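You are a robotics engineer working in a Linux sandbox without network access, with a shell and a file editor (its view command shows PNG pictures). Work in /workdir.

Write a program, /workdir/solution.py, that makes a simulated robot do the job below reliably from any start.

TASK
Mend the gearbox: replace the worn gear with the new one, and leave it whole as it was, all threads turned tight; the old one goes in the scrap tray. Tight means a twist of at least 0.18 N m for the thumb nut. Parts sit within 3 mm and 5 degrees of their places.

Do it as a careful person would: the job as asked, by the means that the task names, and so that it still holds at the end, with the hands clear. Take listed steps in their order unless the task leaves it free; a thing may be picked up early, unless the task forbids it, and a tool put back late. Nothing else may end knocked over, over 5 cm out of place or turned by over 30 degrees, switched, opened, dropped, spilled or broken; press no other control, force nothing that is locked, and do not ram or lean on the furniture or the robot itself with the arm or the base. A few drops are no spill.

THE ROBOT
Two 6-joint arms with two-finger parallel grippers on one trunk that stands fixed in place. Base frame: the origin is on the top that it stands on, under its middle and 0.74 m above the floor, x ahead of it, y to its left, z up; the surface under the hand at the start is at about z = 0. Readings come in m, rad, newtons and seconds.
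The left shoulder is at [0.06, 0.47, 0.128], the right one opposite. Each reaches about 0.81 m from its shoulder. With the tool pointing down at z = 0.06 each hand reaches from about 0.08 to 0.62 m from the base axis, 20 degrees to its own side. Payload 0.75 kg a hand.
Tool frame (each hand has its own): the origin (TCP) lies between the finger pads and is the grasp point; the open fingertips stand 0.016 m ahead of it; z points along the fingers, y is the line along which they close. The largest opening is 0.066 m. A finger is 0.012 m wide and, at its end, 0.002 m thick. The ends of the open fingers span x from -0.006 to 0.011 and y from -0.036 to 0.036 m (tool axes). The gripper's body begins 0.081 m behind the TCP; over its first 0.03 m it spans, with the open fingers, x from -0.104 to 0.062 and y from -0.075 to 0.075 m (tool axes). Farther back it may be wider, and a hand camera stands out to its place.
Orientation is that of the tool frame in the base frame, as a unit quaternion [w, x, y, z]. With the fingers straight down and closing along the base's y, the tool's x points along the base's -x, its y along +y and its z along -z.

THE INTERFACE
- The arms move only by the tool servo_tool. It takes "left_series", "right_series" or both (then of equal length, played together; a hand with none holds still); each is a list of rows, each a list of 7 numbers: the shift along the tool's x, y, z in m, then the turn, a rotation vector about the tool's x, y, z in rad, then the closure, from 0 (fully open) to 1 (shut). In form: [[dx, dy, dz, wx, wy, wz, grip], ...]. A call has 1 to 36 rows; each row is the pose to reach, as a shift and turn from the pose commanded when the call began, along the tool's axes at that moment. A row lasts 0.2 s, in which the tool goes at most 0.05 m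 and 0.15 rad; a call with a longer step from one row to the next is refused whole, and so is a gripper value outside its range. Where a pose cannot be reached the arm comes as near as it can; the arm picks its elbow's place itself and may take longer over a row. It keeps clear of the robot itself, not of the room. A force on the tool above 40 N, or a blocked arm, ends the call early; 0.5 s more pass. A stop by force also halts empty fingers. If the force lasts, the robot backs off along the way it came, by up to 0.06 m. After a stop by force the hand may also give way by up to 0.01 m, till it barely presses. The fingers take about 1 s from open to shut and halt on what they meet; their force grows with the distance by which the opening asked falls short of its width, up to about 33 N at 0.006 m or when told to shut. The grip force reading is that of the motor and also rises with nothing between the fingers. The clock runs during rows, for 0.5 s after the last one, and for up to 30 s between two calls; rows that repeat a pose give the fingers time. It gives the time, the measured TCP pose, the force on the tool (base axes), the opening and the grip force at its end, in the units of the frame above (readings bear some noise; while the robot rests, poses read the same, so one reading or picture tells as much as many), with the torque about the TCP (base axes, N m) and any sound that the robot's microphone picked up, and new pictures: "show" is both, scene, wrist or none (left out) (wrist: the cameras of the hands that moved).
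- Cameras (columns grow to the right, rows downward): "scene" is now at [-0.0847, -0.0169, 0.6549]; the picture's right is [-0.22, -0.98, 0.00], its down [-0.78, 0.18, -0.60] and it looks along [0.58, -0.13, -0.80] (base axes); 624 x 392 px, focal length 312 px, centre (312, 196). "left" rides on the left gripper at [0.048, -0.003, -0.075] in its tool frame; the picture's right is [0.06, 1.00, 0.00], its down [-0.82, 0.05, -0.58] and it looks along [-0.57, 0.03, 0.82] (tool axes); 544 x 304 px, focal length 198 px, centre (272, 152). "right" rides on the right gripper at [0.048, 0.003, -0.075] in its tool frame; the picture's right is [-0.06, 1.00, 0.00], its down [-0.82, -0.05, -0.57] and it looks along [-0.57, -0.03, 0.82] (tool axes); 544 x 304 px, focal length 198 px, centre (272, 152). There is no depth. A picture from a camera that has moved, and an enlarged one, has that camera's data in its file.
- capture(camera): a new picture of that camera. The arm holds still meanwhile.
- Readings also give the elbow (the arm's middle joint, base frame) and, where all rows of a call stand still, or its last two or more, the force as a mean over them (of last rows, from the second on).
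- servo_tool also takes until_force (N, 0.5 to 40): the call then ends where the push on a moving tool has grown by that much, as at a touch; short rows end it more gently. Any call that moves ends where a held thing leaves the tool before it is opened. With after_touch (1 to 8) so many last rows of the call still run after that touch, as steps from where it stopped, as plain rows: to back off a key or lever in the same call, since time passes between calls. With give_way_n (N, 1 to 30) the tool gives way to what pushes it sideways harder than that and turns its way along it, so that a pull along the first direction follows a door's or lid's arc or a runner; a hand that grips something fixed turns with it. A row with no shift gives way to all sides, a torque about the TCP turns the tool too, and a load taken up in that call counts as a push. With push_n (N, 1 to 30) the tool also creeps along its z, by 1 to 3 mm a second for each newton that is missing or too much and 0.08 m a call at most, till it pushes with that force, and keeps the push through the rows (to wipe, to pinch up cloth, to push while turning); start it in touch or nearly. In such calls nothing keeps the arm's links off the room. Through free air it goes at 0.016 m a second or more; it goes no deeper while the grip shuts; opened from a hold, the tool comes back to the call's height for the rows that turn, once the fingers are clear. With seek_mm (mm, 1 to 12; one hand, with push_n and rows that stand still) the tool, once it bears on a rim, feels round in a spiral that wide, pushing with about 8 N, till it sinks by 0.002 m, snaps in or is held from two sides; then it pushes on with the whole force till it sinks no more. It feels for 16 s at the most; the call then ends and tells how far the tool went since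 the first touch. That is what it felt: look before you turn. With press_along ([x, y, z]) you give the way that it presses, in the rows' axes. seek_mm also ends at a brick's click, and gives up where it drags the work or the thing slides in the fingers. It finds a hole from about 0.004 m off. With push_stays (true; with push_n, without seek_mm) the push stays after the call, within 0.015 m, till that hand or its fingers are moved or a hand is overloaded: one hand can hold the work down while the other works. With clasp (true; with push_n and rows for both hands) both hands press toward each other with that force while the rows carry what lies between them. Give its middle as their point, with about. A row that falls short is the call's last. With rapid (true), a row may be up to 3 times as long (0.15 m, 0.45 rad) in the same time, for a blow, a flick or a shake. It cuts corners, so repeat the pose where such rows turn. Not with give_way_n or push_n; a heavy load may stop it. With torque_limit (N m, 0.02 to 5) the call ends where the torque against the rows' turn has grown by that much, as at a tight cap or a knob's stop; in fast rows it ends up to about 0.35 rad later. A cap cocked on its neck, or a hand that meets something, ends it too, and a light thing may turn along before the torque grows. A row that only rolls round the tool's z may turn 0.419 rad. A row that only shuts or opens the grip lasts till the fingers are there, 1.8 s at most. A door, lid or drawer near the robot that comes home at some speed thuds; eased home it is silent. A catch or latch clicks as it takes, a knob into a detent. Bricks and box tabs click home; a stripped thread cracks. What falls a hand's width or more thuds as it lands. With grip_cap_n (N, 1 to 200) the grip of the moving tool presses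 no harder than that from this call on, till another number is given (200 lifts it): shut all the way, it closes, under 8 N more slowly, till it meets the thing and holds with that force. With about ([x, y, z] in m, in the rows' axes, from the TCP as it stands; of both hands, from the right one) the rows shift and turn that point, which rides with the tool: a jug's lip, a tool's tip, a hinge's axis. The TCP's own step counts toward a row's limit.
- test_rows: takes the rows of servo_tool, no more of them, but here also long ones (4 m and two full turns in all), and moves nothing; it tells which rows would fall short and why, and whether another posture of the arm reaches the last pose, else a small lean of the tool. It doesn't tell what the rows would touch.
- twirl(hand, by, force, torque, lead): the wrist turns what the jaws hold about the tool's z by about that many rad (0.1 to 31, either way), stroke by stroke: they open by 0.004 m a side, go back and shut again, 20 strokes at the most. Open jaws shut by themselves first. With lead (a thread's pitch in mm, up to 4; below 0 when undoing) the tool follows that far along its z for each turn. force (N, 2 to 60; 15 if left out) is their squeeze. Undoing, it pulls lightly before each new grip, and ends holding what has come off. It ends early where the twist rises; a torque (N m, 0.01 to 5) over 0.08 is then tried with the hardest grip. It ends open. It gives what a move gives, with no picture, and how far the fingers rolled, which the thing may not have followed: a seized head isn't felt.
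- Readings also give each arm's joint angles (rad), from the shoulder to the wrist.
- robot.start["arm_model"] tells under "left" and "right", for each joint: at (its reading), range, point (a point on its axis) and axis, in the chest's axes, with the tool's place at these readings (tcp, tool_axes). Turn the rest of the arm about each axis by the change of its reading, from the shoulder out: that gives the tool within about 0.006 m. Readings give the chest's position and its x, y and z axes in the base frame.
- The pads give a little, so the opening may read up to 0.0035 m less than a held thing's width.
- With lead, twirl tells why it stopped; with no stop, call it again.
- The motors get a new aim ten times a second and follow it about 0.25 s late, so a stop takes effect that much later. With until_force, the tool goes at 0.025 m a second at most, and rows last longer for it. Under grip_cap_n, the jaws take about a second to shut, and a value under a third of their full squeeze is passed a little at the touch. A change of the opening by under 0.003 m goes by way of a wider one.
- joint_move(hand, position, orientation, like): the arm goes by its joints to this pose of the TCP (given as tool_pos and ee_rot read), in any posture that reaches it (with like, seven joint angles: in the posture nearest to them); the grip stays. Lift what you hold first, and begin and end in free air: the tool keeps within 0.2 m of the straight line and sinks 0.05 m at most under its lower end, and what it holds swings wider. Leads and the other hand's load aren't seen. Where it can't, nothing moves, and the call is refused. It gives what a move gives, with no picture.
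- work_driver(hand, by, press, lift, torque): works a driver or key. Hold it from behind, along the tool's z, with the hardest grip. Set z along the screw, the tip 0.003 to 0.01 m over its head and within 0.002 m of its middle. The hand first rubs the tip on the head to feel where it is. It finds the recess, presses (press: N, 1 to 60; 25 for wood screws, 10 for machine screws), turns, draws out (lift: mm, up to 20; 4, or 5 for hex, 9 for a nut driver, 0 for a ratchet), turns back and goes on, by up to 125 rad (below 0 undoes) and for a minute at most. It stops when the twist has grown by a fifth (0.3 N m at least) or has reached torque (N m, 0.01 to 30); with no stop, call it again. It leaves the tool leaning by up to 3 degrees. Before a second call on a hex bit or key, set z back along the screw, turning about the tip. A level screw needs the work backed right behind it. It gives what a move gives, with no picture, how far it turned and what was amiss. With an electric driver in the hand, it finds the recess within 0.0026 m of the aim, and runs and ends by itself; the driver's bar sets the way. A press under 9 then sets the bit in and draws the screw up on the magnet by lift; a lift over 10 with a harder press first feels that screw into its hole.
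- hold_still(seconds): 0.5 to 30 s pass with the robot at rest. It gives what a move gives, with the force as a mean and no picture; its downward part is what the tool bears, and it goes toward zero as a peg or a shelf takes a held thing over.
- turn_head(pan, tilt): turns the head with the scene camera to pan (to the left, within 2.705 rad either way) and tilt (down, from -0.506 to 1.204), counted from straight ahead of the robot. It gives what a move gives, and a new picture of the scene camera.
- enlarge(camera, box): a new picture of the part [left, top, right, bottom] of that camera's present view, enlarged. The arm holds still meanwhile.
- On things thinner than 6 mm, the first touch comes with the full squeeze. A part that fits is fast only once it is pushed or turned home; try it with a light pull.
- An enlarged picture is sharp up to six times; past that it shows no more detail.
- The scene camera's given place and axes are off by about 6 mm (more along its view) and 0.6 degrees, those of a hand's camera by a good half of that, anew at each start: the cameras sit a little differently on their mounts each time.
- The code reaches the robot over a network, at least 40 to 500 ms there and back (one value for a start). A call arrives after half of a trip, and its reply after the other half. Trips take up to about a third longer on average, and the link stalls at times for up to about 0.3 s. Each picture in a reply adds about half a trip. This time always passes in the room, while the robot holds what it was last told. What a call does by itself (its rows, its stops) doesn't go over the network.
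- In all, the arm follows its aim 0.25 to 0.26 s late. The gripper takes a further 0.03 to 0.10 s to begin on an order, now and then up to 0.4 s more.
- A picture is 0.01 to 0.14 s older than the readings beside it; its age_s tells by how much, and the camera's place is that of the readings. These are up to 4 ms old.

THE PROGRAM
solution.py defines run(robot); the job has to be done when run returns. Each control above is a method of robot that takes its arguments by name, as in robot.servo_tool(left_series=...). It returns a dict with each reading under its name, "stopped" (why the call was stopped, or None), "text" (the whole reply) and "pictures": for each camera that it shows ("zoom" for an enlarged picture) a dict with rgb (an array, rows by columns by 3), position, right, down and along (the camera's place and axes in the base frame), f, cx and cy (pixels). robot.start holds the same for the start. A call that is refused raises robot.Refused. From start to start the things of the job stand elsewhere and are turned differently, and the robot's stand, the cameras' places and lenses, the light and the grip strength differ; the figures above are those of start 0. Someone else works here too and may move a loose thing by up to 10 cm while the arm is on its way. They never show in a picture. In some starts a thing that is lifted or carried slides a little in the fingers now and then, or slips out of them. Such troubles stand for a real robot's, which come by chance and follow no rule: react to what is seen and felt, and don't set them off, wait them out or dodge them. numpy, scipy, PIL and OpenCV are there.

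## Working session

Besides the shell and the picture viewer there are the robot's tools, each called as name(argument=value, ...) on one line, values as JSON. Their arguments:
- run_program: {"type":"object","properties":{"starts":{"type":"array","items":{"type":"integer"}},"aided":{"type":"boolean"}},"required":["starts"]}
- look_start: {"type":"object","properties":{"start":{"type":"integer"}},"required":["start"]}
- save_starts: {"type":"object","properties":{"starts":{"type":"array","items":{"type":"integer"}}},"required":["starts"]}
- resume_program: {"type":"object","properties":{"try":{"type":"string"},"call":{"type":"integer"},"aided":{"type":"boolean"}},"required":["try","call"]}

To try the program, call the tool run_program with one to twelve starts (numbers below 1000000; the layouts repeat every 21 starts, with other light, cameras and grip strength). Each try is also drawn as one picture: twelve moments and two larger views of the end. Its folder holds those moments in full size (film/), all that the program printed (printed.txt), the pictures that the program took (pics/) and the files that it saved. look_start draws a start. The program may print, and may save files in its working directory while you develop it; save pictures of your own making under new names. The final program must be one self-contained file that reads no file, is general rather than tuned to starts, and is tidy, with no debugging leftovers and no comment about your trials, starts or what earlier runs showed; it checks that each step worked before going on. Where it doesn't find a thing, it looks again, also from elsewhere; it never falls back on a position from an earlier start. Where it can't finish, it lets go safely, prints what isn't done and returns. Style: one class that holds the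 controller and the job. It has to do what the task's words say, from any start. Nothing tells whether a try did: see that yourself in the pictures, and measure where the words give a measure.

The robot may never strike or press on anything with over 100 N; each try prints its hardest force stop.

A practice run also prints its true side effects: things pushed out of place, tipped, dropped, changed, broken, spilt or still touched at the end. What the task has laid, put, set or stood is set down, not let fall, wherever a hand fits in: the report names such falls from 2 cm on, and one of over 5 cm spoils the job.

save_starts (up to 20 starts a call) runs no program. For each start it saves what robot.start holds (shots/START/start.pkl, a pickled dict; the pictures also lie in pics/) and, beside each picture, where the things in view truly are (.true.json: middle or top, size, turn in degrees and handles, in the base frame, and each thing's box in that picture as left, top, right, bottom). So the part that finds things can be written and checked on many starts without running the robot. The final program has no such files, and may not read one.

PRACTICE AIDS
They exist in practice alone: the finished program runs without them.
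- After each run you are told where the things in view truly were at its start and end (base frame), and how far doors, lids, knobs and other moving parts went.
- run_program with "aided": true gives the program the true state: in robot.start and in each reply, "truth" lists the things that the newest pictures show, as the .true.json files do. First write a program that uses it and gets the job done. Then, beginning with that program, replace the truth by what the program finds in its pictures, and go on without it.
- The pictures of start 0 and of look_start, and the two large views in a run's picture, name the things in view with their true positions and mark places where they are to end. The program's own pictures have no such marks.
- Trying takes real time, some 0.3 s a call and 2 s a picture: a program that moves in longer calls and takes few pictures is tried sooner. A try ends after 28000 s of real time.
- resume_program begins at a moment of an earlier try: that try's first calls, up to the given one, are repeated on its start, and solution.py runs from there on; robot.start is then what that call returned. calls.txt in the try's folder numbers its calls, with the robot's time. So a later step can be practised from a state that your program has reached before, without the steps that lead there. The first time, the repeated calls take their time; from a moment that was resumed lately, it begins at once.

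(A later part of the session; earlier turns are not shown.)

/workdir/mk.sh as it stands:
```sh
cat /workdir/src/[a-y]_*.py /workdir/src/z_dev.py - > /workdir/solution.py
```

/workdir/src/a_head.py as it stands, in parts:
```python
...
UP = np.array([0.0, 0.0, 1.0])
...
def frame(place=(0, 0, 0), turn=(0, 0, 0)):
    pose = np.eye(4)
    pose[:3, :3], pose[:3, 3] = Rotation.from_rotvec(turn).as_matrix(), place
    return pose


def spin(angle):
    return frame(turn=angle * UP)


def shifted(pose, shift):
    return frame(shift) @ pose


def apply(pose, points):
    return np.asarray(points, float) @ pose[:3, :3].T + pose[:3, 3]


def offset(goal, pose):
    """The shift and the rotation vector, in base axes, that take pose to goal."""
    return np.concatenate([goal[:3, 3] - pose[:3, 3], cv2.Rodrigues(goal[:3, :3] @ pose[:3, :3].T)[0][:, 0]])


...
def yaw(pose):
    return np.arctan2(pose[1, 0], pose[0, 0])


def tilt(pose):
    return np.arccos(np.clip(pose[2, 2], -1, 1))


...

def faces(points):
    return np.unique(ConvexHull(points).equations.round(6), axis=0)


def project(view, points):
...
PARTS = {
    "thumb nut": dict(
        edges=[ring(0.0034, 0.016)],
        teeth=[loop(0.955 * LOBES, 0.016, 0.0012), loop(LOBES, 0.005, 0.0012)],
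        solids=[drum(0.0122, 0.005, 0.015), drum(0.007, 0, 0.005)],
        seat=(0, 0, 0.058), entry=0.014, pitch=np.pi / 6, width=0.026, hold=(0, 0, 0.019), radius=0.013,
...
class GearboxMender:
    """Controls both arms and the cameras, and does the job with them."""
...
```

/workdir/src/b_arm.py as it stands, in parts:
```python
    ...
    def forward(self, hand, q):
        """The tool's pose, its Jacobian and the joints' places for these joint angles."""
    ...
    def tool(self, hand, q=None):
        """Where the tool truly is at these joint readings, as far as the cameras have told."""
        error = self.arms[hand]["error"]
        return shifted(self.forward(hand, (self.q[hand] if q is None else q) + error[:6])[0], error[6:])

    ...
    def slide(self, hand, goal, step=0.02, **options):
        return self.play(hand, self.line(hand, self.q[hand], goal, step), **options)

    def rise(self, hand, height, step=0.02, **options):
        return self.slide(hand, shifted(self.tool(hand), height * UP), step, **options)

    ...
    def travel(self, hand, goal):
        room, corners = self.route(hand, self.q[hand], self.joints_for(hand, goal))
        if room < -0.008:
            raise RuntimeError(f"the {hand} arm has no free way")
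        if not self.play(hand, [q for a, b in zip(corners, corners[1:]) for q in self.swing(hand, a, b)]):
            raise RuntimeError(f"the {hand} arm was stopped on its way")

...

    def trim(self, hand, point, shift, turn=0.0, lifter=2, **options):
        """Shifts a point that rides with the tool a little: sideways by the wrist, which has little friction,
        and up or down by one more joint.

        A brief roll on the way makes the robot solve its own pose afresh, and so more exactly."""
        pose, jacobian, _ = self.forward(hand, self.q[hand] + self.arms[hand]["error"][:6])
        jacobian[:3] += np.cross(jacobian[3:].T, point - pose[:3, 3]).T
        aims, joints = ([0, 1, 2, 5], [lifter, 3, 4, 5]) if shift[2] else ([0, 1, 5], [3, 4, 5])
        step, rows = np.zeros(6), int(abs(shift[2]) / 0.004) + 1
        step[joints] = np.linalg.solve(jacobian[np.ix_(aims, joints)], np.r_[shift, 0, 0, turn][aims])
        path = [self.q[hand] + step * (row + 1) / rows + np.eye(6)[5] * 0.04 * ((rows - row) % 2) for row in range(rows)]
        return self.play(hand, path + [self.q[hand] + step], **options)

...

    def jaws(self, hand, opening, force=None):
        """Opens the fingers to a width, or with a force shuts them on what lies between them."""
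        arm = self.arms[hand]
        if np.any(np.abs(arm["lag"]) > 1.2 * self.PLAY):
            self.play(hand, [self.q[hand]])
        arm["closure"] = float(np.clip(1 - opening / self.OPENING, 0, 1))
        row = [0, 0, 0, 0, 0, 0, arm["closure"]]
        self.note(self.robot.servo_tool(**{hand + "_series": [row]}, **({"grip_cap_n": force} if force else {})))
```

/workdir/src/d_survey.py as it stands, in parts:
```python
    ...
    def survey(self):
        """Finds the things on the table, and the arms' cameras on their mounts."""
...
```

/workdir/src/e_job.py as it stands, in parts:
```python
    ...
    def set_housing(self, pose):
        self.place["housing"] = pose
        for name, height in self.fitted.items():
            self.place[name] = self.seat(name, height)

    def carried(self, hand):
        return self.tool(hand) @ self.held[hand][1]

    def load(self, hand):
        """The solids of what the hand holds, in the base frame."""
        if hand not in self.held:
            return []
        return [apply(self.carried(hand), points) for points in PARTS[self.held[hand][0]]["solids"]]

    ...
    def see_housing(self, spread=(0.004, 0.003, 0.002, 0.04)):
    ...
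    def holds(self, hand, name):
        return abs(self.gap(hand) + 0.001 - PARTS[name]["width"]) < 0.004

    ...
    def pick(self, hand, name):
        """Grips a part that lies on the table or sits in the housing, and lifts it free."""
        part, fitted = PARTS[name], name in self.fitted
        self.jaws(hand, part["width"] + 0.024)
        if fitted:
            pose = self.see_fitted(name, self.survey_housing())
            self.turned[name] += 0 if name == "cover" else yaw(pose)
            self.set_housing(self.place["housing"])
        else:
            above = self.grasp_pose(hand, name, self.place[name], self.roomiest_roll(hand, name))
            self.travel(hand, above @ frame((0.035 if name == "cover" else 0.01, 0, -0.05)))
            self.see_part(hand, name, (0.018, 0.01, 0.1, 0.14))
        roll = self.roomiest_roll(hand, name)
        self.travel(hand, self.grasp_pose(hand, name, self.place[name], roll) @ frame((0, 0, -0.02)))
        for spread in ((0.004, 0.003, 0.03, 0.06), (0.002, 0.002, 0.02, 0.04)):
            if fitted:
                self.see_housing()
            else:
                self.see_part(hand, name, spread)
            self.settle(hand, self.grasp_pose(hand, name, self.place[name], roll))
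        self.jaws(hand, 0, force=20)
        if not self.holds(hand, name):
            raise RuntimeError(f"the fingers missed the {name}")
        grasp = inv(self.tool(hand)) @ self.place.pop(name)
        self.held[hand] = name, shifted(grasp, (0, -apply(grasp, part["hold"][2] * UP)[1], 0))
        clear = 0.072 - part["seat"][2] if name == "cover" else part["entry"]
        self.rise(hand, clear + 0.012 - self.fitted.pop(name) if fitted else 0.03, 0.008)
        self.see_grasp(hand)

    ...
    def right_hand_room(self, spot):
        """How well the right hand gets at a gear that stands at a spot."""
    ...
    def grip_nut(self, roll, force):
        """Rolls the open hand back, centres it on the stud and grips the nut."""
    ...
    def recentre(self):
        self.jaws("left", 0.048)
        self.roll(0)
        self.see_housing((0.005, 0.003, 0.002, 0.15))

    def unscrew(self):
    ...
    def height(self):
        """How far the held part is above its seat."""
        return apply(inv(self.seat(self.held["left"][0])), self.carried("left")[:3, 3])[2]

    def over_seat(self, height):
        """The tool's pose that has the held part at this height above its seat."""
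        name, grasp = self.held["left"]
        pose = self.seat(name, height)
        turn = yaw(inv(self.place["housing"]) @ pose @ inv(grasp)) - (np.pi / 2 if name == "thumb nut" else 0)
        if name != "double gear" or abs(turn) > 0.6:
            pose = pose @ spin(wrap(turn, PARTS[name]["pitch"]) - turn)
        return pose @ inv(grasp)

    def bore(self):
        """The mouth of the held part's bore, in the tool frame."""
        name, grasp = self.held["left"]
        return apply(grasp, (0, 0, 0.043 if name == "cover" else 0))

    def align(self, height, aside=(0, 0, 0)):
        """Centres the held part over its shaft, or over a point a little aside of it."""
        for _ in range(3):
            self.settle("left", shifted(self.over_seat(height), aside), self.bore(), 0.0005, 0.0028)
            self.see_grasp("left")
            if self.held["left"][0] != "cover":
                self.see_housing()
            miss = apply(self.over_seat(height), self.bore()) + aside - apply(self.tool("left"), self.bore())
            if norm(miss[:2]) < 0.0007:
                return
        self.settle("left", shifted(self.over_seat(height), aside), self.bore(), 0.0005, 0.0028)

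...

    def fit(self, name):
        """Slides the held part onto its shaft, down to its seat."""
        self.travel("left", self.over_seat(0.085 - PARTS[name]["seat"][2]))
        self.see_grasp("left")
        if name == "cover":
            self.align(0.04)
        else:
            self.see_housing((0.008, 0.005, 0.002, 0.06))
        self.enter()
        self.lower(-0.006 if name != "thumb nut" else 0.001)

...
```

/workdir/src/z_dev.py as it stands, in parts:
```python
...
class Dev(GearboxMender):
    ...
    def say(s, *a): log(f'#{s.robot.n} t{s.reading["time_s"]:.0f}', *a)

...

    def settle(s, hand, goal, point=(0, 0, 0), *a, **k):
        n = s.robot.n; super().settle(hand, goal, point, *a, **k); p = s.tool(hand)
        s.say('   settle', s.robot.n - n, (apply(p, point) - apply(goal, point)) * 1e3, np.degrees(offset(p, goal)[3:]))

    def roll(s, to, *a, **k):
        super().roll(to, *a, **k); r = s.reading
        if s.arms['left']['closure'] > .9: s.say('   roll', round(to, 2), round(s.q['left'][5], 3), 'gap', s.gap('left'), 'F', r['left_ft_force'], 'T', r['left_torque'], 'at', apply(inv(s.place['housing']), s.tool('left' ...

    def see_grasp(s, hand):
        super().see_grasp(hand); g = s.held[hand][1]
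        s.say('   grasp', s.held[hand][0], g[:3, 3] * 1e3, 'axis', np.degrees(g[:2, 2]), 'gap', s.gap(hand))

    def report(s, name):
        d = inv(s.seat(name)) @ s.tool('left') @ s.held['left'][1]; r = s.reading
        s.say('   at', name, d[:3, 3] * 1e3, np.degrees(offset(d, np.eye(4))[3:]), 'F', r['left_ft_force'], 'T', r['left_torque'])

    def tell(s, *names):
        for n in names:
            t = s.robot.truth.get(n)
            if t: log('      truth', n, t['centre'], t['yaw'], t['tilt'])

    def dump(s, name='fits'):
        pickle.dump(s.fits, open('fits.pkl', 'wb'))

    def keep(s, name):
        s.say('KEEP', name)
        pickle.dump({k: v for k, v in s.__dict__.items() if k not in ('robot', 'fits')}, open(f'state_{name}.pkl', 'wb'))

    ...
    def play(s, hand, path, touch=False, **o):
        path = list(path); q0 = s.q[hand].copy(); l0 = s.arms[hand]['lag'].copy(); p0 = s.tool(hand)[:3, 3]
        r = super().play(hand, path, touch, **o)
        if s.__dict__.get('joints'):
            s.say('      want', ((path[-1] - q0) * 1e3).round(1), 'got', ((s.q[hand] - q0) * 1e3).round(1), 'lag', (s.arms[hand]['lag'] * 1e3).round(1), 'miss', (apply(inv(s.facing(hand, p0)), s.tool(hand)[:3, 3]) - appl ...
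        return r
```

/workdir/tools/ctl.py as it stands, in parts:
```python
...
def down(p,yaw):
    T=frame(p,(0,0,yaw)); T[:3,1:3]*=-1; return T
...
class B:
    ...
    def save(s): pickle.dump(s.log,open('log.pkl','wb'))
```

```bash
cd /workdir; python3 - <<'E'
p='src/b_arm.py'; s=open(p).read()
a=s.index('    def trim('); b=s.index('    def jaws(')
s=s[:a]+'''    def trim(self, hand, point, shifts, turn=0.0, lifter=2, **options):
        """Leads a point that rides with the tool through small shifts: sideways by the wrist, which has little
        friction, and up or down by one more joint.

        A brief roll on the way makes the robot solve its own pose afresh, and so more exactly."""
        pose, jacobian, _ = self.forward(hand, self.q[hand] + self.arms[hand]["error"][:6])
        jacobian[:3] += np.cross(jacobian[3:].T, point - pose[:3, 3]).T
        aims, joints = ([0, 1, 2, 5], [lifter, 3, 4, 5]) if shifts[-1][2] else ([0, 1, 5], [3, 4, 5])
        path = np.tile(self.q[hand], (len(shifts) + 1, 1))
        for q, shift in zip(path, [*shifts, shifts[-1]]):
            q[joints] += np.linalg.solve(jacobian[np.ix_(aims, joints)], np.r_[shift, 0, 0, turn][aims])
        path[-2, 5] += 0.04
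        return self.play(hand, path, **options)

    def settle(self, hand, goal, point=(0, 0, 0), leeway=0.002):
        """Brings the tool to goal, most exactly at a point given in the tool frame. Leeway is that of the height."""
        for attempt in range(8):
            pose = self.tool(hand)
            miss, turn = apply(goal, point) - apply(pose, point), offset(goal, pose)[3:]
            miss[2] *= abs(miss[2]) > leeway * (0.75 if attempt < 4 else 2)
            if attempt < 2 and (norm(miss[:2]) > 0.004 or abs(miss[2]) > 0.008 or norm(turn[:2]) > 0.025):
                self.slide(hand, goal, 0.012)
            elif norm(miss[:2]) > 0.0008 or abs(miss[2]) > leeway or abs(turn[2]) > 0.02:
                gain = max(0.4, 1 - 0.0006 / (norm(miss[:2]) + 1e-9))
                self.trim(hand, apply(pose, point), [miss * (gain, gain, 0.7)], turn[2])
            else:
                break

'''+s[b:]
open(p,'w').write(s)

p='src/e_job.py'; s=open(p).read()
s=s.replace(''' - (np.pi / 2 if name == "thumb nut" else 0)''','')
s=s.replace('''        self.jaws(hand, 0, force=20)
        if not self.holds(hand, name):''','''        self.jaws(hand, 0, force=28)
        if not self.holds(hand, name):''')
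a=s.index('    def align('); b=s.index('    def fit(')
s=s[:a]+'''    def aside(self):
        """The level way from the held part's bore to the axis of its shaft."""
        return (apply(self.over_seat(self.height()), self.bore()) - apply(self.tool("left"), self.bore())) * (1, 1, 0)

    def align(self, height):
        """Centres the held part over its shaft."""
        for _ in range(3):
            self.settle("left", self.over_seat(height), self.bore(), 0.0028)
            self.see_grasp("left")
            if self.held["left"][0] != "cover":
                self.see_housing()
            if norm(self.aside()) < 0.001:
                return

    def lower(self, height, circle=0.0):
        """Lowers the held part along its shaft, and tells how far it stays above this height.

        A short way is left to the shoulder, whose turn moves the tool almost straight down.
        With a circle, the wrist feels round the shaft's axis in a spiral that grows to this radius."""
        way = (height - self.height()) * UP
        if norm(way) < 0.02:
            shifts = list(np.linspace(way / 4, way, 4))
            if circle:
                shifts += [way + self.aside() + apply(spin(0.9 * row), (circle * min(row / 18, 1, (25 - row) / 2), 0, 0))
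                           for row in range(4, 26)]
            self.trim("left", apply(self.tool("left"), self.bore()), shifts, lifter=1, touch=True)
        else:
            self.slide("left", shifted(self.tool("left"), way), 0.006, touch=True)
        self.report(self.held["left"][0])
        return self.height() - height

    def enter(self):
        """Gets the held part's bore onto its shaft."""
        name = self.held["left"][0]
        entry = PARTS[name]["entry"]
        for _ in range(4):
            self.align(entry + 0.006)
            if any(self.lower(entry - 0.007, circle) < 0.004 for circle in (0, 0.0025, 0.004)):
                return
            self.rise("left", entry + 0.008 - self.height(), 0.008)
        raise RuntimeError(f"the {name} does not go onto its shaft")

'''+s[b:]
open(p,'w').write(s)
E
sh mk.sh <<'E'
def run(robot):
    s = Dev(robot)
    name = 'thumb nut'
    def T(): 
        r = s.robot.capture(camera='left'); s.tell('thumb nut', 'gear cover')
    try:
        s.survey(); s.unscrew(); s.pick('left', name)
        s.travel("left", s.over_seat(0.027)); s.see_grasp('left'); s.see_housing((0.008, 0.005, 0.002, 0.06))
        for off in ((0, .002), (-.0025, 0), (.0025, 0), (0, -.003)):
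            s.say('OFFSET', off); s.align(.02); T(); H = s.place['housing']
            s.set_housing(H @ frame((*off, 0))); s.settle('left', s.over_seat(.02), s.bore(), .0028); s.report(name)
            ok = any(s.lower(.007, c) < .004 for c in (0, .0025, .004)); s.say('OK', ok); T()
            s.set_housing(H); s.rise('left', .023 - s.height(), .008)
        s.enter()
        s.lower(0.001); T(); s.keep('on')
        s.roll(-2.9, .3, .002); T(); s.place[name] = s.carried('left'); del s.held['left']; s.fitted[name] = .005
        for k in range(9):
            s.grip_nut(2.9, 8); s.keep(f'grip{k}')
            s.roll(-2.9, .3, .001, torque_limit=.1); st = s.reading['stopped']; T()
            if st: break
            s.fitted[name] = max(0, s.fitted[name] - .0009)
        s.keep('down'); s.fitted[name] = 0
        s.recentre(); s.grip_nut(0, 25); s.keep('tight')
        for k in range(25):
            s.roll(s.q['left'][5] - .03); T()
            if abs(s.reading['left_torque'][2]) > .4: break
        s.recentre(); T(); s.rise('left', .04)
    except RuntimeError as e:
        s.say('FAIL', e); print('FAIL', e)
    finally:
        s.dump()
E
sed -i 's/def settle(s, hand, goal, point=(0, 0, 0), \*a, \*\*k):/def settle(s, hand, goal, point=(0, 0, 0), *a, **k):/' src/z_dev.py
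```

```text
(no output)
```

run_program(starts=[0,101], aided=true)

```text
start 0: the program ran to its end; ended at 389 s after 240 calls; force stops 0; side effects: none; picture: runs/024_start0/film.png
truly, at the start (base frame, m): gear middle [0.204, 0.034, 0.013], turned -172.0 degrees; gear cover middle [0.389, 0.049, 0.035], turned 135.0 degrees; thumb nut middle [0.389, 0.049, 0.066], turned 135.0 degrees; scrap tray top [0.541, -0.136, 0.004], turned 118.0 degrees; paper cup middle [0.279, -0.039, 0.056], turned 120.0 degrees; leaflet middle [0.202, -0.226, 0.133], turned 136.0 degrees; drive housing middle [0.418, 0.02, 0.036], turned 135.0 degrees; scrap tray middle [0.541, -0.136, 0.014], turned 118.0 degrees
truly, at the end (base frame, m): gear middle [0.204, 0.034, 0.013], turned -172.0 degrees; gear cover middle [0.389, 0.05, 0.035], turned 135.0 degrees; thumb nut middle [0.389, 0.05, 0.066], turned 68.0 degrees; scrap tray top [0.541, -0.136, 0.004], turned 118.0 degrees; drive housing middle [0.418, 0.021, 0.036], turned 135.0 degrees; paper cup middle [0.279, -0.039, 0.056], turned 120.0 degrees; scrap tray middle [0.541, -0.136, 0.014], turned 118.0 degrees; leaflet middle [0.202, -0.226, 0.133], turned 136.0 degrees

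start 101: the program ran to its end; ended at 408 s after 232 calls; force stops 0; side effects: none; picture: runs/024_start101/film.png
truly, at the start (base frame, m): gear middle [0.267, 0.212, 0.02], turned -47.0 degrees; gear cover middle [0.389, 0.049, 0.035], turned 135.0 degrees; thumb nut middle [0.389, 0.049, 0.066], turned 135.0 degrees; scrap tray top [0.549, -0.146, 0.004], turned 120.0 degrees; paper cup middle [0.279, -0.039, 0.056], turned 120.0 degrees; leaflet middle [0.184, -0.22, 0.133], turned 136.0 degrees; drive housing middle [0.418, 0.02, 0.036], turned 135.0 degrees; scrap tray middle [0.549, -0.146, 0.014], turned 120.0 degrees
truly, at the end (base frame, m): gear middle [0.267, 0.212, 0.02], turned -47.0 degrees; gear cover middle [0.389, 0.05, 0.035], turned 135.0 degrees; thumb nut middle [0.389, 0.05, 0.066], turned 72.0 degrees; scrap tray top [0.549, -0.146, 0.004], turned 120.0 degrees; drive housing middle [0.418, 0.021, 0.036], turned 135.0 degrees; paper cup middle [0.279, -0.039, 0.056], turned 120.0 degrees; scrap tray middle [0.549, -0.146, 0.014], turned 120.0 degrees; leaflet middle [0.184, -0.22, 0.133], turned 136.0 degrees
```

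```bash
cd /workdir; for r in 024_start0 024_start101; do echo == $r; sed -n '/OFFSET/,$p' runs/$r/log.txt | cut -c1-150 | grep -v -E 'route|held|truth gear|grasp|fit housing|KEEP' | sed 's/  */ /g' ; done | awk '/truth/{printf " |%s", substr($0,17); next} {printf "\n%s",$0}'
```

```text
== 024_start0
#95 t187 OFFSET (0, 0.002)
#97 t190 settle 2 [0.2 0.06 0.83] [-0.02 -0.34 0.52] | [0.389, 0.05, 0.086] 100.0 1
#103 t194 settle 3 [-0.58 -0.13 0.81] [-0.44 0.43 -0.2 ]
#103 t194 at thumb nut [ 0.41 0.43 20.81] [ 0.61 -0.11 -0.2 ] F [-0.3, 0.1, -0.6] T [0.06, 0.01, 0.02]
#104 t196 at thumb nut [-1.36 0.24 13.31] [ 0.45 -0.39 -0.2 ] F [-2.9, 3.5, 6.7] T [0.03, -0.02, 0.04]
#105 t202 at thumb nut [-2.83 -0.16 13.42] [ 0.31 -0.32 0.05] F [-0.6, 0.4, 10.0] T [0.07, 0.09, 0.04]
#106 t208 at thumb nut [-2.96 -0.63 13.4 ] [ 0.26 -0.93 0.16] F [-2.7, 2.0, 7.1] T [0.1, 0.07, 0.08]
#106 t208 OK False | [0.39, 0.047, 0.079] 100.0 0
#108 t209 OFFSET (-0.0025, 0)
#110 t211 settle 2 [-0.06 -0.52 -0.84] [ 0.88 1.22 -0.3 ] | [0.389, 0.049, 0.085] 100.0 1
#115 t214 settle 2 [-0.29 0.65 1.68] [-0.01 0.23 0.16]
#115 t214 at thumb nut [ 0.61 -0.38 21.68] [ 0.14 -0.19 0.16] F [-0.4, 1.4, -0.4] T [-0.02, 0.02, 0.01]
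#116 t216 at thumb nut [-0.45 -0.26 13.26] [-0.05 -0.73 0.3 ] F [-3.0, 5.1, 6.9] T [0.0, -0.01, 0.03]
#117 t222 at thumb nut [-2.01 0.59 13.18] [ 0.13 -0.55 0.52] F [-1.2, 0.8, 10.8] T [0.1, 0.14, 0.05]
#118 t228 at thumb nut [-1.94 1.63 13.27] [-0.02 -0.84 0.52] F [-2.4, 2.7, 8.4] T [0.13, 0.1, 0.05]
#118 t228 OK False | [0.392, 0.045, 0.079] 100.0 0
#120 t229 OFFSET (0.0025, 0)
#121 t230 settle 1 [ 0.32 -0.67 -1.53] [-0.01 0.24 0.16] | [0.389, 0.049, 0.084] 100.0 0
#125 t232 settle 1 [-0.02 -0.54 -2.65] [0.36 0.7 0.32]
#125 t232 at thumb nut [-0.28 0.46 17.35] [ 0.1 -0.78 0.31] F [1.8, -2.0, -0.7] T [0.0, 0.0, 0.0]
#126 t233 at thumb nut [-0.47 -0.28 13.04] [-0.17 -1.1 0.31] F [-4.1, 3.9, 5.7] T [-0.03, 0.04, 0.0]
#127 t239 at thumb nut [-1.49 -0.19 6.14] [-0.36 -1.28 -0.16] F [3.3, -3.1, 5.9] T [0.14, 0.0, 0.08]
#127 t239 OK True | [0.389, 0.05, 0.072] 100.0 0
#129 t241 OFFSET (0, -0.003)
#133 t244 settle 4 [-0.05 -0.49 -1.81] [-0.2 0.03 -0.27]
#136 t246 settle 1 [ 0.46 -0.33 -2.17] [-0.51 -0.29 -0.18] | [0.389, 0.05, 0.084] 99.0 1
#142 t251 settle 3 [-0.35 0.58 -0.02] [ 0.12 -0.6 0. ]
#142 t251 at thumb nut [ 0.62 -0.28 19.98] [-0.43 0.43 0. ] F [-0.3, 1.2, -1.7] T [-0.04, -0.03, 0.03]
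#143 t252 at thumb nut [-1.74 -0.21 13.39] [-0.54 0.4 -0. ] F [0.1, 1.4, 7.2] T [0.06, 0.08, 0.0]
#144 t258 at thumb nut [-2.07 1.18 13.5 ] [-0.43 0.43 -0. ] F [0.2, 1.1, 6.7] T [0.05, 0.04, 0.06]
#145 t264 at thumb nut [-0.44 2.41 7.56] [-0.78 -0.4 -0.25] F [-1.2, -1.0, 1.0] T [0.01, 0.08, 0.06]
#145 t264 OK True | [0.389, 0.05, 0.073] 99.0 1
#152 t271 settle 5 [ 0.05 0.76 -0.25] [0.9 0. 0.01]
#155 t273 settle 1 [-0.25 -0.05 -0.68] [ 0.77 -0.07 -0.03]
#159 t276 settle 2 [-0.16 -0.26 -0.46] [ 0.42 -0.37 -0.19]
#162 t279 at thumb nut [ 0.51 -0.39 7.95] [-0.93 -1.4 -0.17] F [-1.4, 1.9, -0.8] T [0.02, 0.0, -0.01]
#163 t280 at thumb nut [ 0.29 -0.42 6.55] [-0.93 -1.39 -0.28] F [-1.7, 2.4, 5.6] T [-0.02, -0.05, 0.05] | [0.389, 0.05, 0.072] 99.0 0
#165 t283 roll -2.9 -2.891 gap 0.0246 F [-1.9, 2.4, 4.7] T [0.01, -0.16, 0.03] at [ 0.27 -0.29 80.37] | [0.389, 0.05, 0.071] -84.0 0
#171 t291 settle 2 [ 0.69 -0.07 0.72] [-0.19 -0.18 0.47]
#173 t298 roll -2.9 -2.892 gap 0.0247 F [-1.1, 0.3, -0.5] T [-0.13, -0.02, 0.03] at [-0.33 -0.36 80.02] | [0.389, 0.05, 0.071] -54.0 0
#177 t304 settle 1 [-0.71 0.04 -0.69] [-0.17 0.08 0.77]
#179 t310 roll -2.9 -2.886 gap 0.0247 F [-1.6, 2.0, 0.8] T [-0.06, 0.05, 0.05] at [ 0.6 -0.18 80.2 ] | [0.389, 0.05, 0.07] -25.0 0
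#182 t315 settle 0 [0.39 0.54 0.11] [-0.35 0.2 -0. ]
#184 t323 roll -2.9 -2.885 gap 0.0244 F [0.6, -1.6, 1.3] T [-0.11, 0.11, 0.04] at [-0.33 -0.65 79.62] | [0.389, 0.05, 0.069] 5.0 0
#187 t328 settle 0 [0.69 0.14 0.62] [-0.48 0.01 -0. ]
#189 t334 roll -2.9 -2.885 gap 0.0245 F [-0.4, 0.0, -0.3] T [-0.06, 0.11, 0.01] at [-0.33 -0.65 79.32] | [0.389, 0.05, 0.068] 35.0 0
#193 t340 settle 1 [0.79 0.04 1.62] [-0.48 0.01 1.02]
#195 t348 roll -2.9 -2.889 gap 0.0248 F [1.4, -0.9, -0.2] T [-0.02, 0.06, 0.02] at [-0.18 -0.37 79.12] | [0.389, 0.05, 0.067] 64.0 0
#199 t353 settle 1 [ 0.68 0.34 -1.57] [-0.64 -0.02 0.98]
#201 t360 roll -2.9 -2.889 gap 0.0248 F [-0.6, 0.5, 0.1] T [-0.09, -0.03, 0.14] at [ 0.53 -0.38 75.22] | [0.389, 0.05, 0.066] 96.0 0
#204 t365 settle 0 [ 0.19 0.74 -0.38] [-0.51 0.17 -0. ]
 #206 STOP stopped in row 3 (left hand): the torque grew by the amount asked; the commanded pose is now the measured one
#206 t368 roll -2.9 2.74 gap 0.0255 F [0.0, -0.8, -0.4] T [-0.01, 0.01, -0.14] at [-0.24 0.27 76.22] | [0.389, 0.05, 0.066] 84.0 0
#212 t373 settle 0 [-0.09 -0.3 -1.18] [-0.7 -0.05 -0. ]
#214 t376 roll -0.03 -0.018 gap 0.0246 F [-0.1, -0.2, 0.1] T [0.03, -0.25, 0.27] at [-0.92 0.23 77.63] | [0.389, 0.05, 0.066] 83.0 0
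#216 t377 roll -0.05 -0.051 gap 0.0246 F [0.1, -0.8, 0.1] T [0.07, -0.29, 0.29] at [-0.92 0.22 77.63] | [0.389, 0.05, 0.066] 81.0 0
#218 t378 roll -0.08 -0.079 gap 0.0246 F [0.3, -0.4, 1.7] T [0.03, -0.12, 0.31] at [-0.92 0.37 77.63] | [0.389, 0.05, 0.066] 80.0 0
#220 t379 roll -0.11 -0.11 gap 0.0246 F [-1.3, 0.7, 1.9] T [0.11, -0.1, 0.29] at [-0.92 0.37 77.62] | [0.389, 0.05, 0.066] 78.0 0
#222 t380 roll -0.14 -0.139 gap 0.0246 F [1.6, -1.4, -0.3] T [-0.03, -0.21, 0.32] at [-0.92 0.37 77.63] | [0.389, 0.05, 0.066] 77.0 0
#224 t380 roll -0.17 -0.162 gap 0.0246 F [1.0, -2.0, 1.1] T [0.06, -0.02, 0.36] at [-0.84 0.44 77.63] | [0.389, 0.05, 0.066] 76.0 0
#226 t381 roll -0.19 -0.193 gap 0.0246 F [1.1, -2.6, 0.6] T [-0.01, -0.02, 0.38] at [-0.84 0.44 77.63] | [0.389, 0.05, 0.066] 74.0 0
#228 t382 roll -0.22 -0.227 gap 0.0246 F [-0.1, -0.9, -0.9] T [-0.03, -0.07, 0.4] at [-0.7 0.43 77.63] | [0.389, 0.05, 0.066] 73.0 0
#230 t383 roll -0.26 -0.256 gap 0.0246 F [-0.5, -0.9, 0.9] T [-0.1, 0.12, 0.4] at [-0.7 0.57 77.63] | [0.389, 0.05, 0.066] 71.0 0
#232 t384 roll -0.29 -0.285 gap 0.0246 F [-0.6, -0.9, 0.9] T [-0.04, 0.14, 0.39] at [-0.7 0.57 77.63] | [0.389, 0.05, 0.066] 70.0 0
#234 t385 roll -0.31 -0.312 gap 0.0246 F [-1.1, -1.2, 0.8] T [0.01, 0.08, 0.44] at [-0.63 0.64 77.63] | [0.389, 0.05, 0.066] 68.0 0 | [0.389, 0.05, 0.066] 68.0 0
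== 024_start101
#96 t206 OFFSET (0, 0.002)
#98 t210 settle 2 [-0.65 -0.27 -0.2 ] [-0.29 0.07 -0.24] | [0.388, 0.049, 0.085] 101.0 1
#105 t215 settle 4 [-0.24 -0.27 -0.28] [-0.81 0.33 -0.12]
#105 t215 at thumb nut [ 0.03 0.36 19.72] [ 0.84 0.22 -0.12] F [-1.3, 0.5, -0.1] T [-0.05, -0.05, 0.0]
#106 t217 at thumb nut [-1.66 0.79 13.31] [ 0.81 -0.02 0.23] F [-1.6, 1.8, 6.3] T [0.08, 0.04, 0.03]
#107 t223 at thumb nut [-1.65 0.82 13.2 ] [ 0.29 -0.29 0.37] F [-1.9, 2.3, 7.7] T [0.07, 0.07, 0.06]
#108 t229 at thumb nut [-2.47 0.87 13.14] [ 0.07 -0.35 0.38] F [-1.5, 2.0, 5.8] T [-0.02, 0.04, 0.02]
#108 t229 OK False | [0.389, 0.046, 0.079] 102.0 0
#110 t230 OFFSET (-0.0025, 0)
#112 t232 settle 2 [-0.24 0.7 1.2 ] [1.29 0.41 0.02] | [0.389, 0.05, 0.087] 101.0 1
#120 t238 settle 5 [ 0.08 -0.27 0.95] [ 0.35 -0.24 0.07]
#120 t238 at thumb nut [-0.23 0.17 20.95] [-0.42 -0.02 0.07] F [1.2, -2.0, 0.9] T [0.03, 0.03, 0.03]
#121 t240 at thumb nut [-1.39 0.19 13.47] [-0.57 -0.31 -0.06] F [-1.9, 0.1, 4.7] T [0.06, 0.05, 0.04]
#122 t246 at thumb nut [-1.17 0.15 13.47] [-0.61 -0.57 -0.16] F [-3.2, 2.7, 4.6] T [-0.03, 0.01, 0.09]
#123 t252 at thumb nut [-1.03 0.63 13.37] [-0.63 -0.94 -0.39] F [0.0, 0.8, 7.1] T [0.12, 0.07, 0.03]
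#123 t252 OK False | [0.391, 0.047, 0.079] 101.0 1
#125 t253 OFFSET (0.0025, 0)
#128 t256 settle 3 [-0.03 0.18 1.14] [-0.07 0.3 0.04] | [0.389, 0.05, 0.087] 101.0 0
#132 t258 settle 1 [0.37 0.46 1.08] [0.59 0.72 0.26]
#132 t258 at thumb nut [-0.02 -0.59 21.08] [-0.04 -0.93 0.26] F [1.1, -1.2, -0.6] T [0.03, 0.01, 0.0]
#133 t260 at thumb nut [-1.92 0.1 8.78] [-0.12 -1.44 0.21] F [-0.6, 0.3, -0.1] T [-0.01, 0.04, 0.04]
#133 t260 OK True | [0.389, 0.05, 0.074] 101.0 1
#135 t261 OFFSET (0, -0.003)
#137 t263 settle 2 [0.72 0.01 1.73] [-0.43 -0.12 -0.16] | [0.389, 0.049, 0.087] 101.0 1
#141 t265 settle 1 [ 0.08 -0.34 0.83] [ 0.17 -0.64 0.16]
#141 t265 at thumb nut [-0.27 0.23 20.83] [-0.51 0.41 0.16] F [0.4, -0.4, -0.2] T [-0.03, -0.02, 0.04]
#142 t267 at thumb nut [-0.85 0.26 13.34] [-0.59 -0.1 0.13] F [-3.1, 3.1, 7.7] T [-0.01, -0.02, 0.06]
#143 t273 at thumb nut [-0.98 1.24 13.32] [-0.53 -0.32 0.04] F [-2.1, 2.4, 6.8] T [-0.03, 0.02, 0.0]
#144 t279 at thumb nut [-1.59 1.56 13.28] [-0.89 -0.31 -0.2 ] F [-1.8, 1.6, 7.2] T [0.04, 0.02, 0.05]
#144 t279 OK False | [0.391, 0.049, 0.079] 101.0 1
#148 t283 settle 2 [0.05 0.49 1.45] [ 1.19 0.47 -0.72]
#151 t285 at thumb nut [ 0.11 -0.39 6.13] [-0.98 -2.18 -0.44] F [-1.8, 2.0, 0.5] T [-0.2, 0.05, 0.02]
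#152 t287 at thumb nut [ 0.16 -0.38 6.02] [-0.95 -2.29 -0.32] F [-4.3, 5.4, 5.7] T [-0.14, -0.07, 0.03] | [0.389, 0.049, 0.072] 100.0 0
#154 t290 roll -2.9 -2.888 gap 0.0246 F [-4.9, 7.4, 8.4] T [0.15, 0.01, 0.01] at [ 1.38 0.5 82.43] | [0.389, 0.049, 0.071] -80.0 0
#159 t296 settle 1 [ 0.35 0.49 -1.06] [0.17 0.23 0.86]
#161 t305 roll -2.9 -2.888 gap 0.0248 F [0.5, -2.7, -0.2] T [-0.06, 0.05, 0.08] at [ 1.56 -0.66 80.59] | [0.389, 0.051, 0.071] -50.0 0
#168 t313 settle 4 [0.2 0.39 0.24] [-0.72 0.15 -0.08]
#170 t320 roll -2.9 -2.888 gap 0.0248 F [1.0, -2.3, -0.2] T [0.07, 0.0, 0.09] at [ 0.25 -1.04 80.86] | [0.389, 0.051, 0.07] -20.0 0
#175 t327 settle 2 [ 0.78 -0.11 1.02] [-0.82 0.2 0.41]
#177 t337 roll -2.9 -2.893 gap 0.0247 F [1.1, -0.6, -0.4] T [0.06, 0.04, 0.03] at [-0.72 -1.21 80.63] | [0.389, 0.051, 0.069] 11.0 0
#183 t345 settle 3 [-0.63 0.02 1.27] [-0.82 0.62 0.16]
#185 t352 roll -2.9 -2.892 gap 0.0247 F [0.3, -0.9, 3.6] T [0.13, 0.03, 0.05] at [ 0.08 -1.11 79.58] | [0.389, 0.05, 0.068] 41.0 0
#188 t356 settle 0 [0.25 0. 0.77] [-0.95 0.43 -0. ]
#190 t366 roll -2.9 -2.889 gap 0.0243 F [1.0, -1.0, 0.1] T [0.08, -0.01, 0.05] at [-0.28 -1.04 78.39] | [0.389, 0.05, 0.067] 71.0 0
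#193 t370 settle 0 [-0.17 -0.29 -0.07] [-1.07 0.66 -0.01]
#195 t379 roll -2.9 -2.886 gap 0.0248 F [1.3, 0.2, 1.1] T [0.19, 0.01, 0.09] at [ 0.08 -0.95 76.58] | [0.389, 0.05, 0.066] 100.0 0
#198 t384 settle 0 [ 0.04 -0. -0.53] [-0.94 0.44 -0. ]
 #200 STOP stopped in row 3 (left hand): the torque grew by the amount asked; the commanded pose is now the measured one
#200 t387 roll -2.9 2.676 gap 0.0249 F [2.1, -2.1, -0.7] T [0.0, -0.04, -0.13] at [-0.04 0.39 76.45] | [0.389, 0.05, 0.066] 86.0 0
#206 t393 settle 0 [-0.05 -0.09 0.58] [-0.65 0.36 -0. ]
#208 t395 roll -0.03 -0.025 gap 0.0245 F [-0.2, -0.4, 3.2] T [0.21, 0.04, 0.25] at [ 0.1 0.39 77.56] | [0.389, 0.05, 0.066] 85.0 0
#210 t396 roll -0.05 -0.051 gap 0.0245 F [0.3, 0.0, 3.8] T [0.17, 0.06, 0.22] at [ 0.1 0.39 77.57] | [0.389, 0.05, 0.066] 83.0 0
#212 t397 roll -0.08 -0.079 gap 0.0245 F [1.2, -1.1, 2.1] T [0.16, 0.01, 0.27] at [ 0.11 0.39 77.55] | [0.389, 0.05, 0.066] 82.0 0
#214 t398 roll -0.11 -0.113 gap 0.0245 F [1.2, -1.2, 4.7] T [0.08, 0.1, 0.28] at [ 0.03 0.46 77.55] | [0.389, 0.05, 0.066] 80.0 0
#216 t399 roll -0.14 -0.136 gap 0.0245 F [0.3, -1.8, 1.0] T [0.05, 0.04, 0.28] at [ 0.04 0.47 77.53] | [0.389, 0.05, 0.066] 79.0 0
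#218 t400 roll -0.17 -0.163 gap 0.0245 F [-3.2, 1.4, 0.3] T [-0.01, -0.11, 0.3] at [ 0.1 0.54 77.55] | [0.389, 0.05, 0.066] 78.0 0
#220 t401 roll -0.19 -0.198 gap 0.0245 F [0.6, 0.3, 3.5] T [0.14, -0.02, 0.32] at [-0.03 0.53 77.53] | [0.389, 0.05, 0.066] 77.0 0
#222 t402 roll -0.23 -0.229 gap 0.0245 F [-0.6, -0.9, 0.4] T [0.06, 0.0, 0.39] at [ 0.03 0.61 77.54] | [0.389, 0.05, 0.066] 75.0 0
#224 t403 roll -0.26 -0.259 gap 0.0245 F [-0.2, 0.5, -1.1] T [0.0, -0.12, 0.38] at [ 0.03 0.61 77.53] | [0.389, 0.05, 0.066] 74.0 0
#226 t404 roll -0.29 -0.288 gap 0.0245 F [-1.0, -0.1, 0.1] T [0.0, -0.02, 0.42] at [ 0.03 0.6 77.53] | [0.389, 0.05, 0.066] 73.0 0 | [0.389, 0.05, 0.066] 72.0 0
```

```bash
cd /workdir; ls runs/020_start22/film runs/020_start22; cat runs/020_start22/printed.txt | head -5; python3 - <<'E'
from PIL import Image
im=Image.open('/workdir/runs/020_start22/film.png'); print(im.size); im.crop((0,200,1280,600)).save('/tmp/m.png')
E
```

```text
runs/020_start22:
calls.txt
film
film.png
log.txt
pics
printed.txt
solution.py

runs/020_start22/film:
00_0s.png
01_38s.png
02_62s.png
03_79s.png
04_102s.png
05_129s.png
06_166s.png
07_212s.png
08_265s.png
09_324s.png
10_400s.png
11_472s.png
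Traceback (most recent call last):
(1280, 1000)
```

View /tmp/m.png

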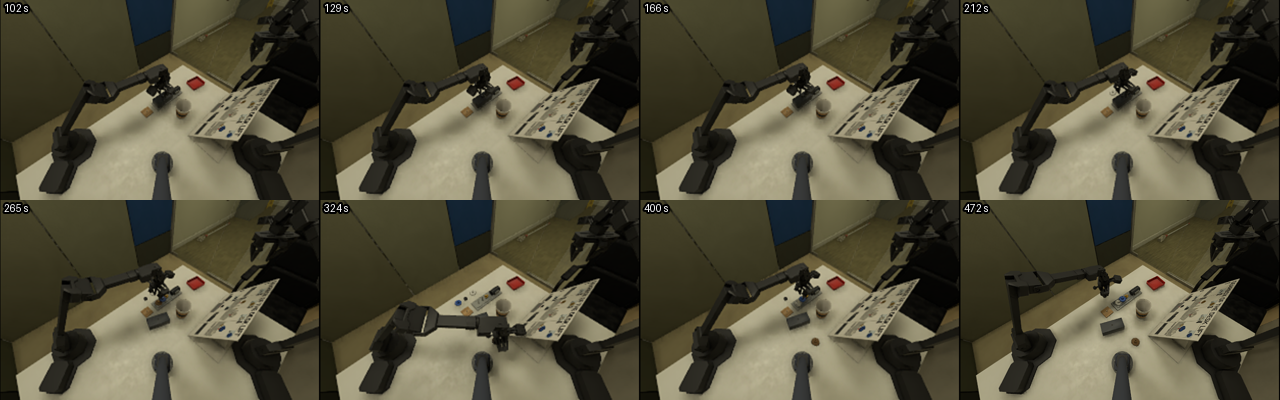

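```bash
cd /workdir; cat > /tmp/t6.py <<'E'
exec(open('/workdir/tools/off.py').read())
m=GearboxMender.__new__(GearboxMender); m.__dict__.update(pickle.load(open('/workdir/runs/019_start0/state_double.pkl','rb')))
for k,p in m.place.items(): print(k,(p[:3,3]*1e3).round(),round(np.degrees(yaw(p))),round(np.degrees(tilt(p))))
for k in ('new gear','double gear','cover','thumb nut'): m.place.pop(k,None)
full=dict(m.place)
for x in np.arange(.26,.05,-.02):
    row=''
    for y in np.arange(.12,-.1,-.02):
        spot=np.array([x,y,0]); r=m.right_hand_room(spot); why='-'
        if r>-1:
            best=1
            for k in full:
                if k=='worn gear': continue
                m.place={k:full[k]}; rr=m.right_hand_room(spot)
                if rr<best: best,why=rr,k[0]
            m.place=dict(full)
        row+=f'{max(r,-.099)*1e3:5.0f}{why}'
    print(round(x,2),row)
print(np.arange(.12,-.1,-.02).round(2))
E
python3 /tmp/t6.py
```

```text
trunk [0. 0. 0.] 0 0
leaflet [ 211. -222.   -5.] 136 1
tray [ 537. -129.   -0.] 117 2
block [297. 178.  -3.] 45 1
cup [280. -37.   1.] 0 1
new gear [211.  37.  -5.] -1 0
housing [389.  52.   1.] 136 0
worn gear [365.  75.  19.] 136 0
thumb nut [467. 144.   0.] 142 0
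cover [368. 229.   0.] 142 0
double gear [215. 131.   0.] 115 0Traceback (most recent call last):
  File "/tmp/t6.py", line 14, in <module>
    m.place={k:full[k]}; rr=m.right_hand_room(spot)
                            ~~~~~~~~~~~~~~~~~^^^^^^
  File "<string>", line 973, in right_hand_room
  File "<string>", line 891, in grasp_pose
KeyError: 'housing'
```

View /workdir/runs/019_start0/film/11_264s.png

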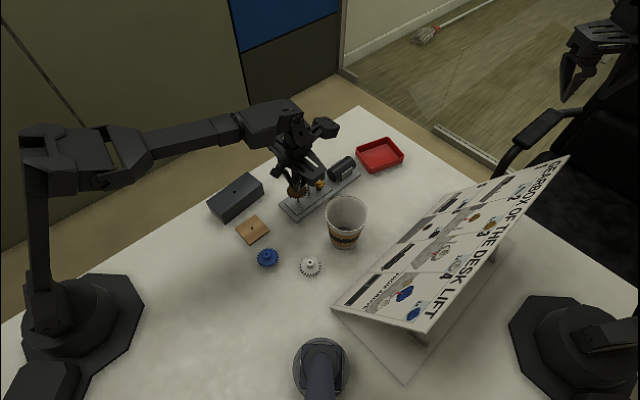

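```bash
cd /workdir; sed -i "s/^full=dict/m.fitted={}; m.place.pop('worn gear'); full=dict/" /tmp/t6.py; python3 /tmp/t6.py | tail -13
```

```text
double gear [215. 131.   0.] 115 0
0.26   -23l  -21l  -18l  -18l  -16l  -22c  -26c  -37c  -26c   -9c  -10c
0.24   -27l  -24l  -21l  -19l  -16l  -19c  -34c  -46c  -30c  -10c  -10c
0.22   -28l  -26l  -23l  -20l  -17l   -9l  -24c  -34c  -24c  -10c   -9c
0.2   -33l  -28l  -25l  -22l  -14l   -1c  -10c  -15c  -10c   -2l   -2c
0.18   -35l  -33l  -27l  -20l   -6l   -3l   -3l   -2c   -2l   -2c  -13l
0.16   -38l  -36l  -26l  -12l   -6l   -8l    2l   -2l   -2c  -14l  -26l
0.14   -45l  -35l  -19l  -10l  -11l    0l   -3l   -2l  -15l  -27l  -39l
0.12   -36l  -27l  -15l  -15l   -5l   -5l   -6l   -2l  -12l  -25l  -37l
0.1   -29l  -23l  -21l  -11l   -7l  -10l   -3l  -10l  -23l  -36l  -48l
0.08   -33l  -29l  -17l  -11l  -14l   -4l  -10l  -21l  -34l  -46l  -59l
0.06   -34l  -25l  -16l  -18l   -7t  -17t  -10t  -17t  -26l  -38l  -49l
[ 0.12  0.1   0.08  0.06  0.04  0.02 -0.   -0.02 -0.04 -0.06 -0.08]
```

```bash
cd /workdir; python3 - <<'E'
p='src/a_head.py'; s=open(p).read()
s=s.replace('''def faces(points):
    return np.unique(ConvexHull(points).equations.round(6), axis=0)
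''','''def faces(points):
    """The planes that bound a convex solid, with a level one that blunts any ridge at its top."""
    return np.unique(np.vstack([ConvexHull(points).equations, (*UP, -points[:, 2].max())]).round(6), axis=0)
''')
open(p,'w').write(s)
E
sed -i "s/^m.fitted={}/m.hulls={name: [faces(points) for points in shape['solids']] for name, shape in SHAPES.items()}; m.fitted={}/" /tmp/t6.py; python3 /tmp/t6.py | tail -12
```

```text
0.26   -23l  -20l  -18l  -13l   -8c  -22c  -26c  -37c  -26c   -9c  -10c
0.24   -27l  -22l  -20l  -14l   -1c  -19c  -34c  -46c  -30c  -10c  -10c
0.22   -28l  -25l  -21l   -9l   -0c   -8c  -24c  -34c  -24c  -10c   -9c
0.2   -33l  -28l  -23l   -2l   -1c   -1c  -10c  -15c  -10c   -2c   -2c
0.18   -35l  -33l  -21l    1l    2c   -1c   -1c   -2c   -1c   -2c  -13l
0.16   -38l  -36l  -16l    4l   12l    8c    3c   -1c   -2c  -14l  -26l
0.14   -45l  -35l  -12l    7l   13l   18l   11l   -2l  -15l  -27l  -39l
0.12   -36l  -27l  -10l    2l   14l   14l   13l    1l  -12l  -25l  -37l
0.1   -29l  -23l   -8l    2l    8l    8t    2l  -10l  -23l  -36l  -48l
0.08   -33l  -29l   -9l    3l    5l    2t   -7l  -21l  -34l  -46l  -59l
0.06   -34l  -25l  -13l   -2l   -7t  -17t  -10t  -17t  -26l  -38l  -49l
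[ 0.12  0.1   0.08  0.06  0.04  0.02 -0.   -0.02 -0.04 -0.06 -0.08]
```

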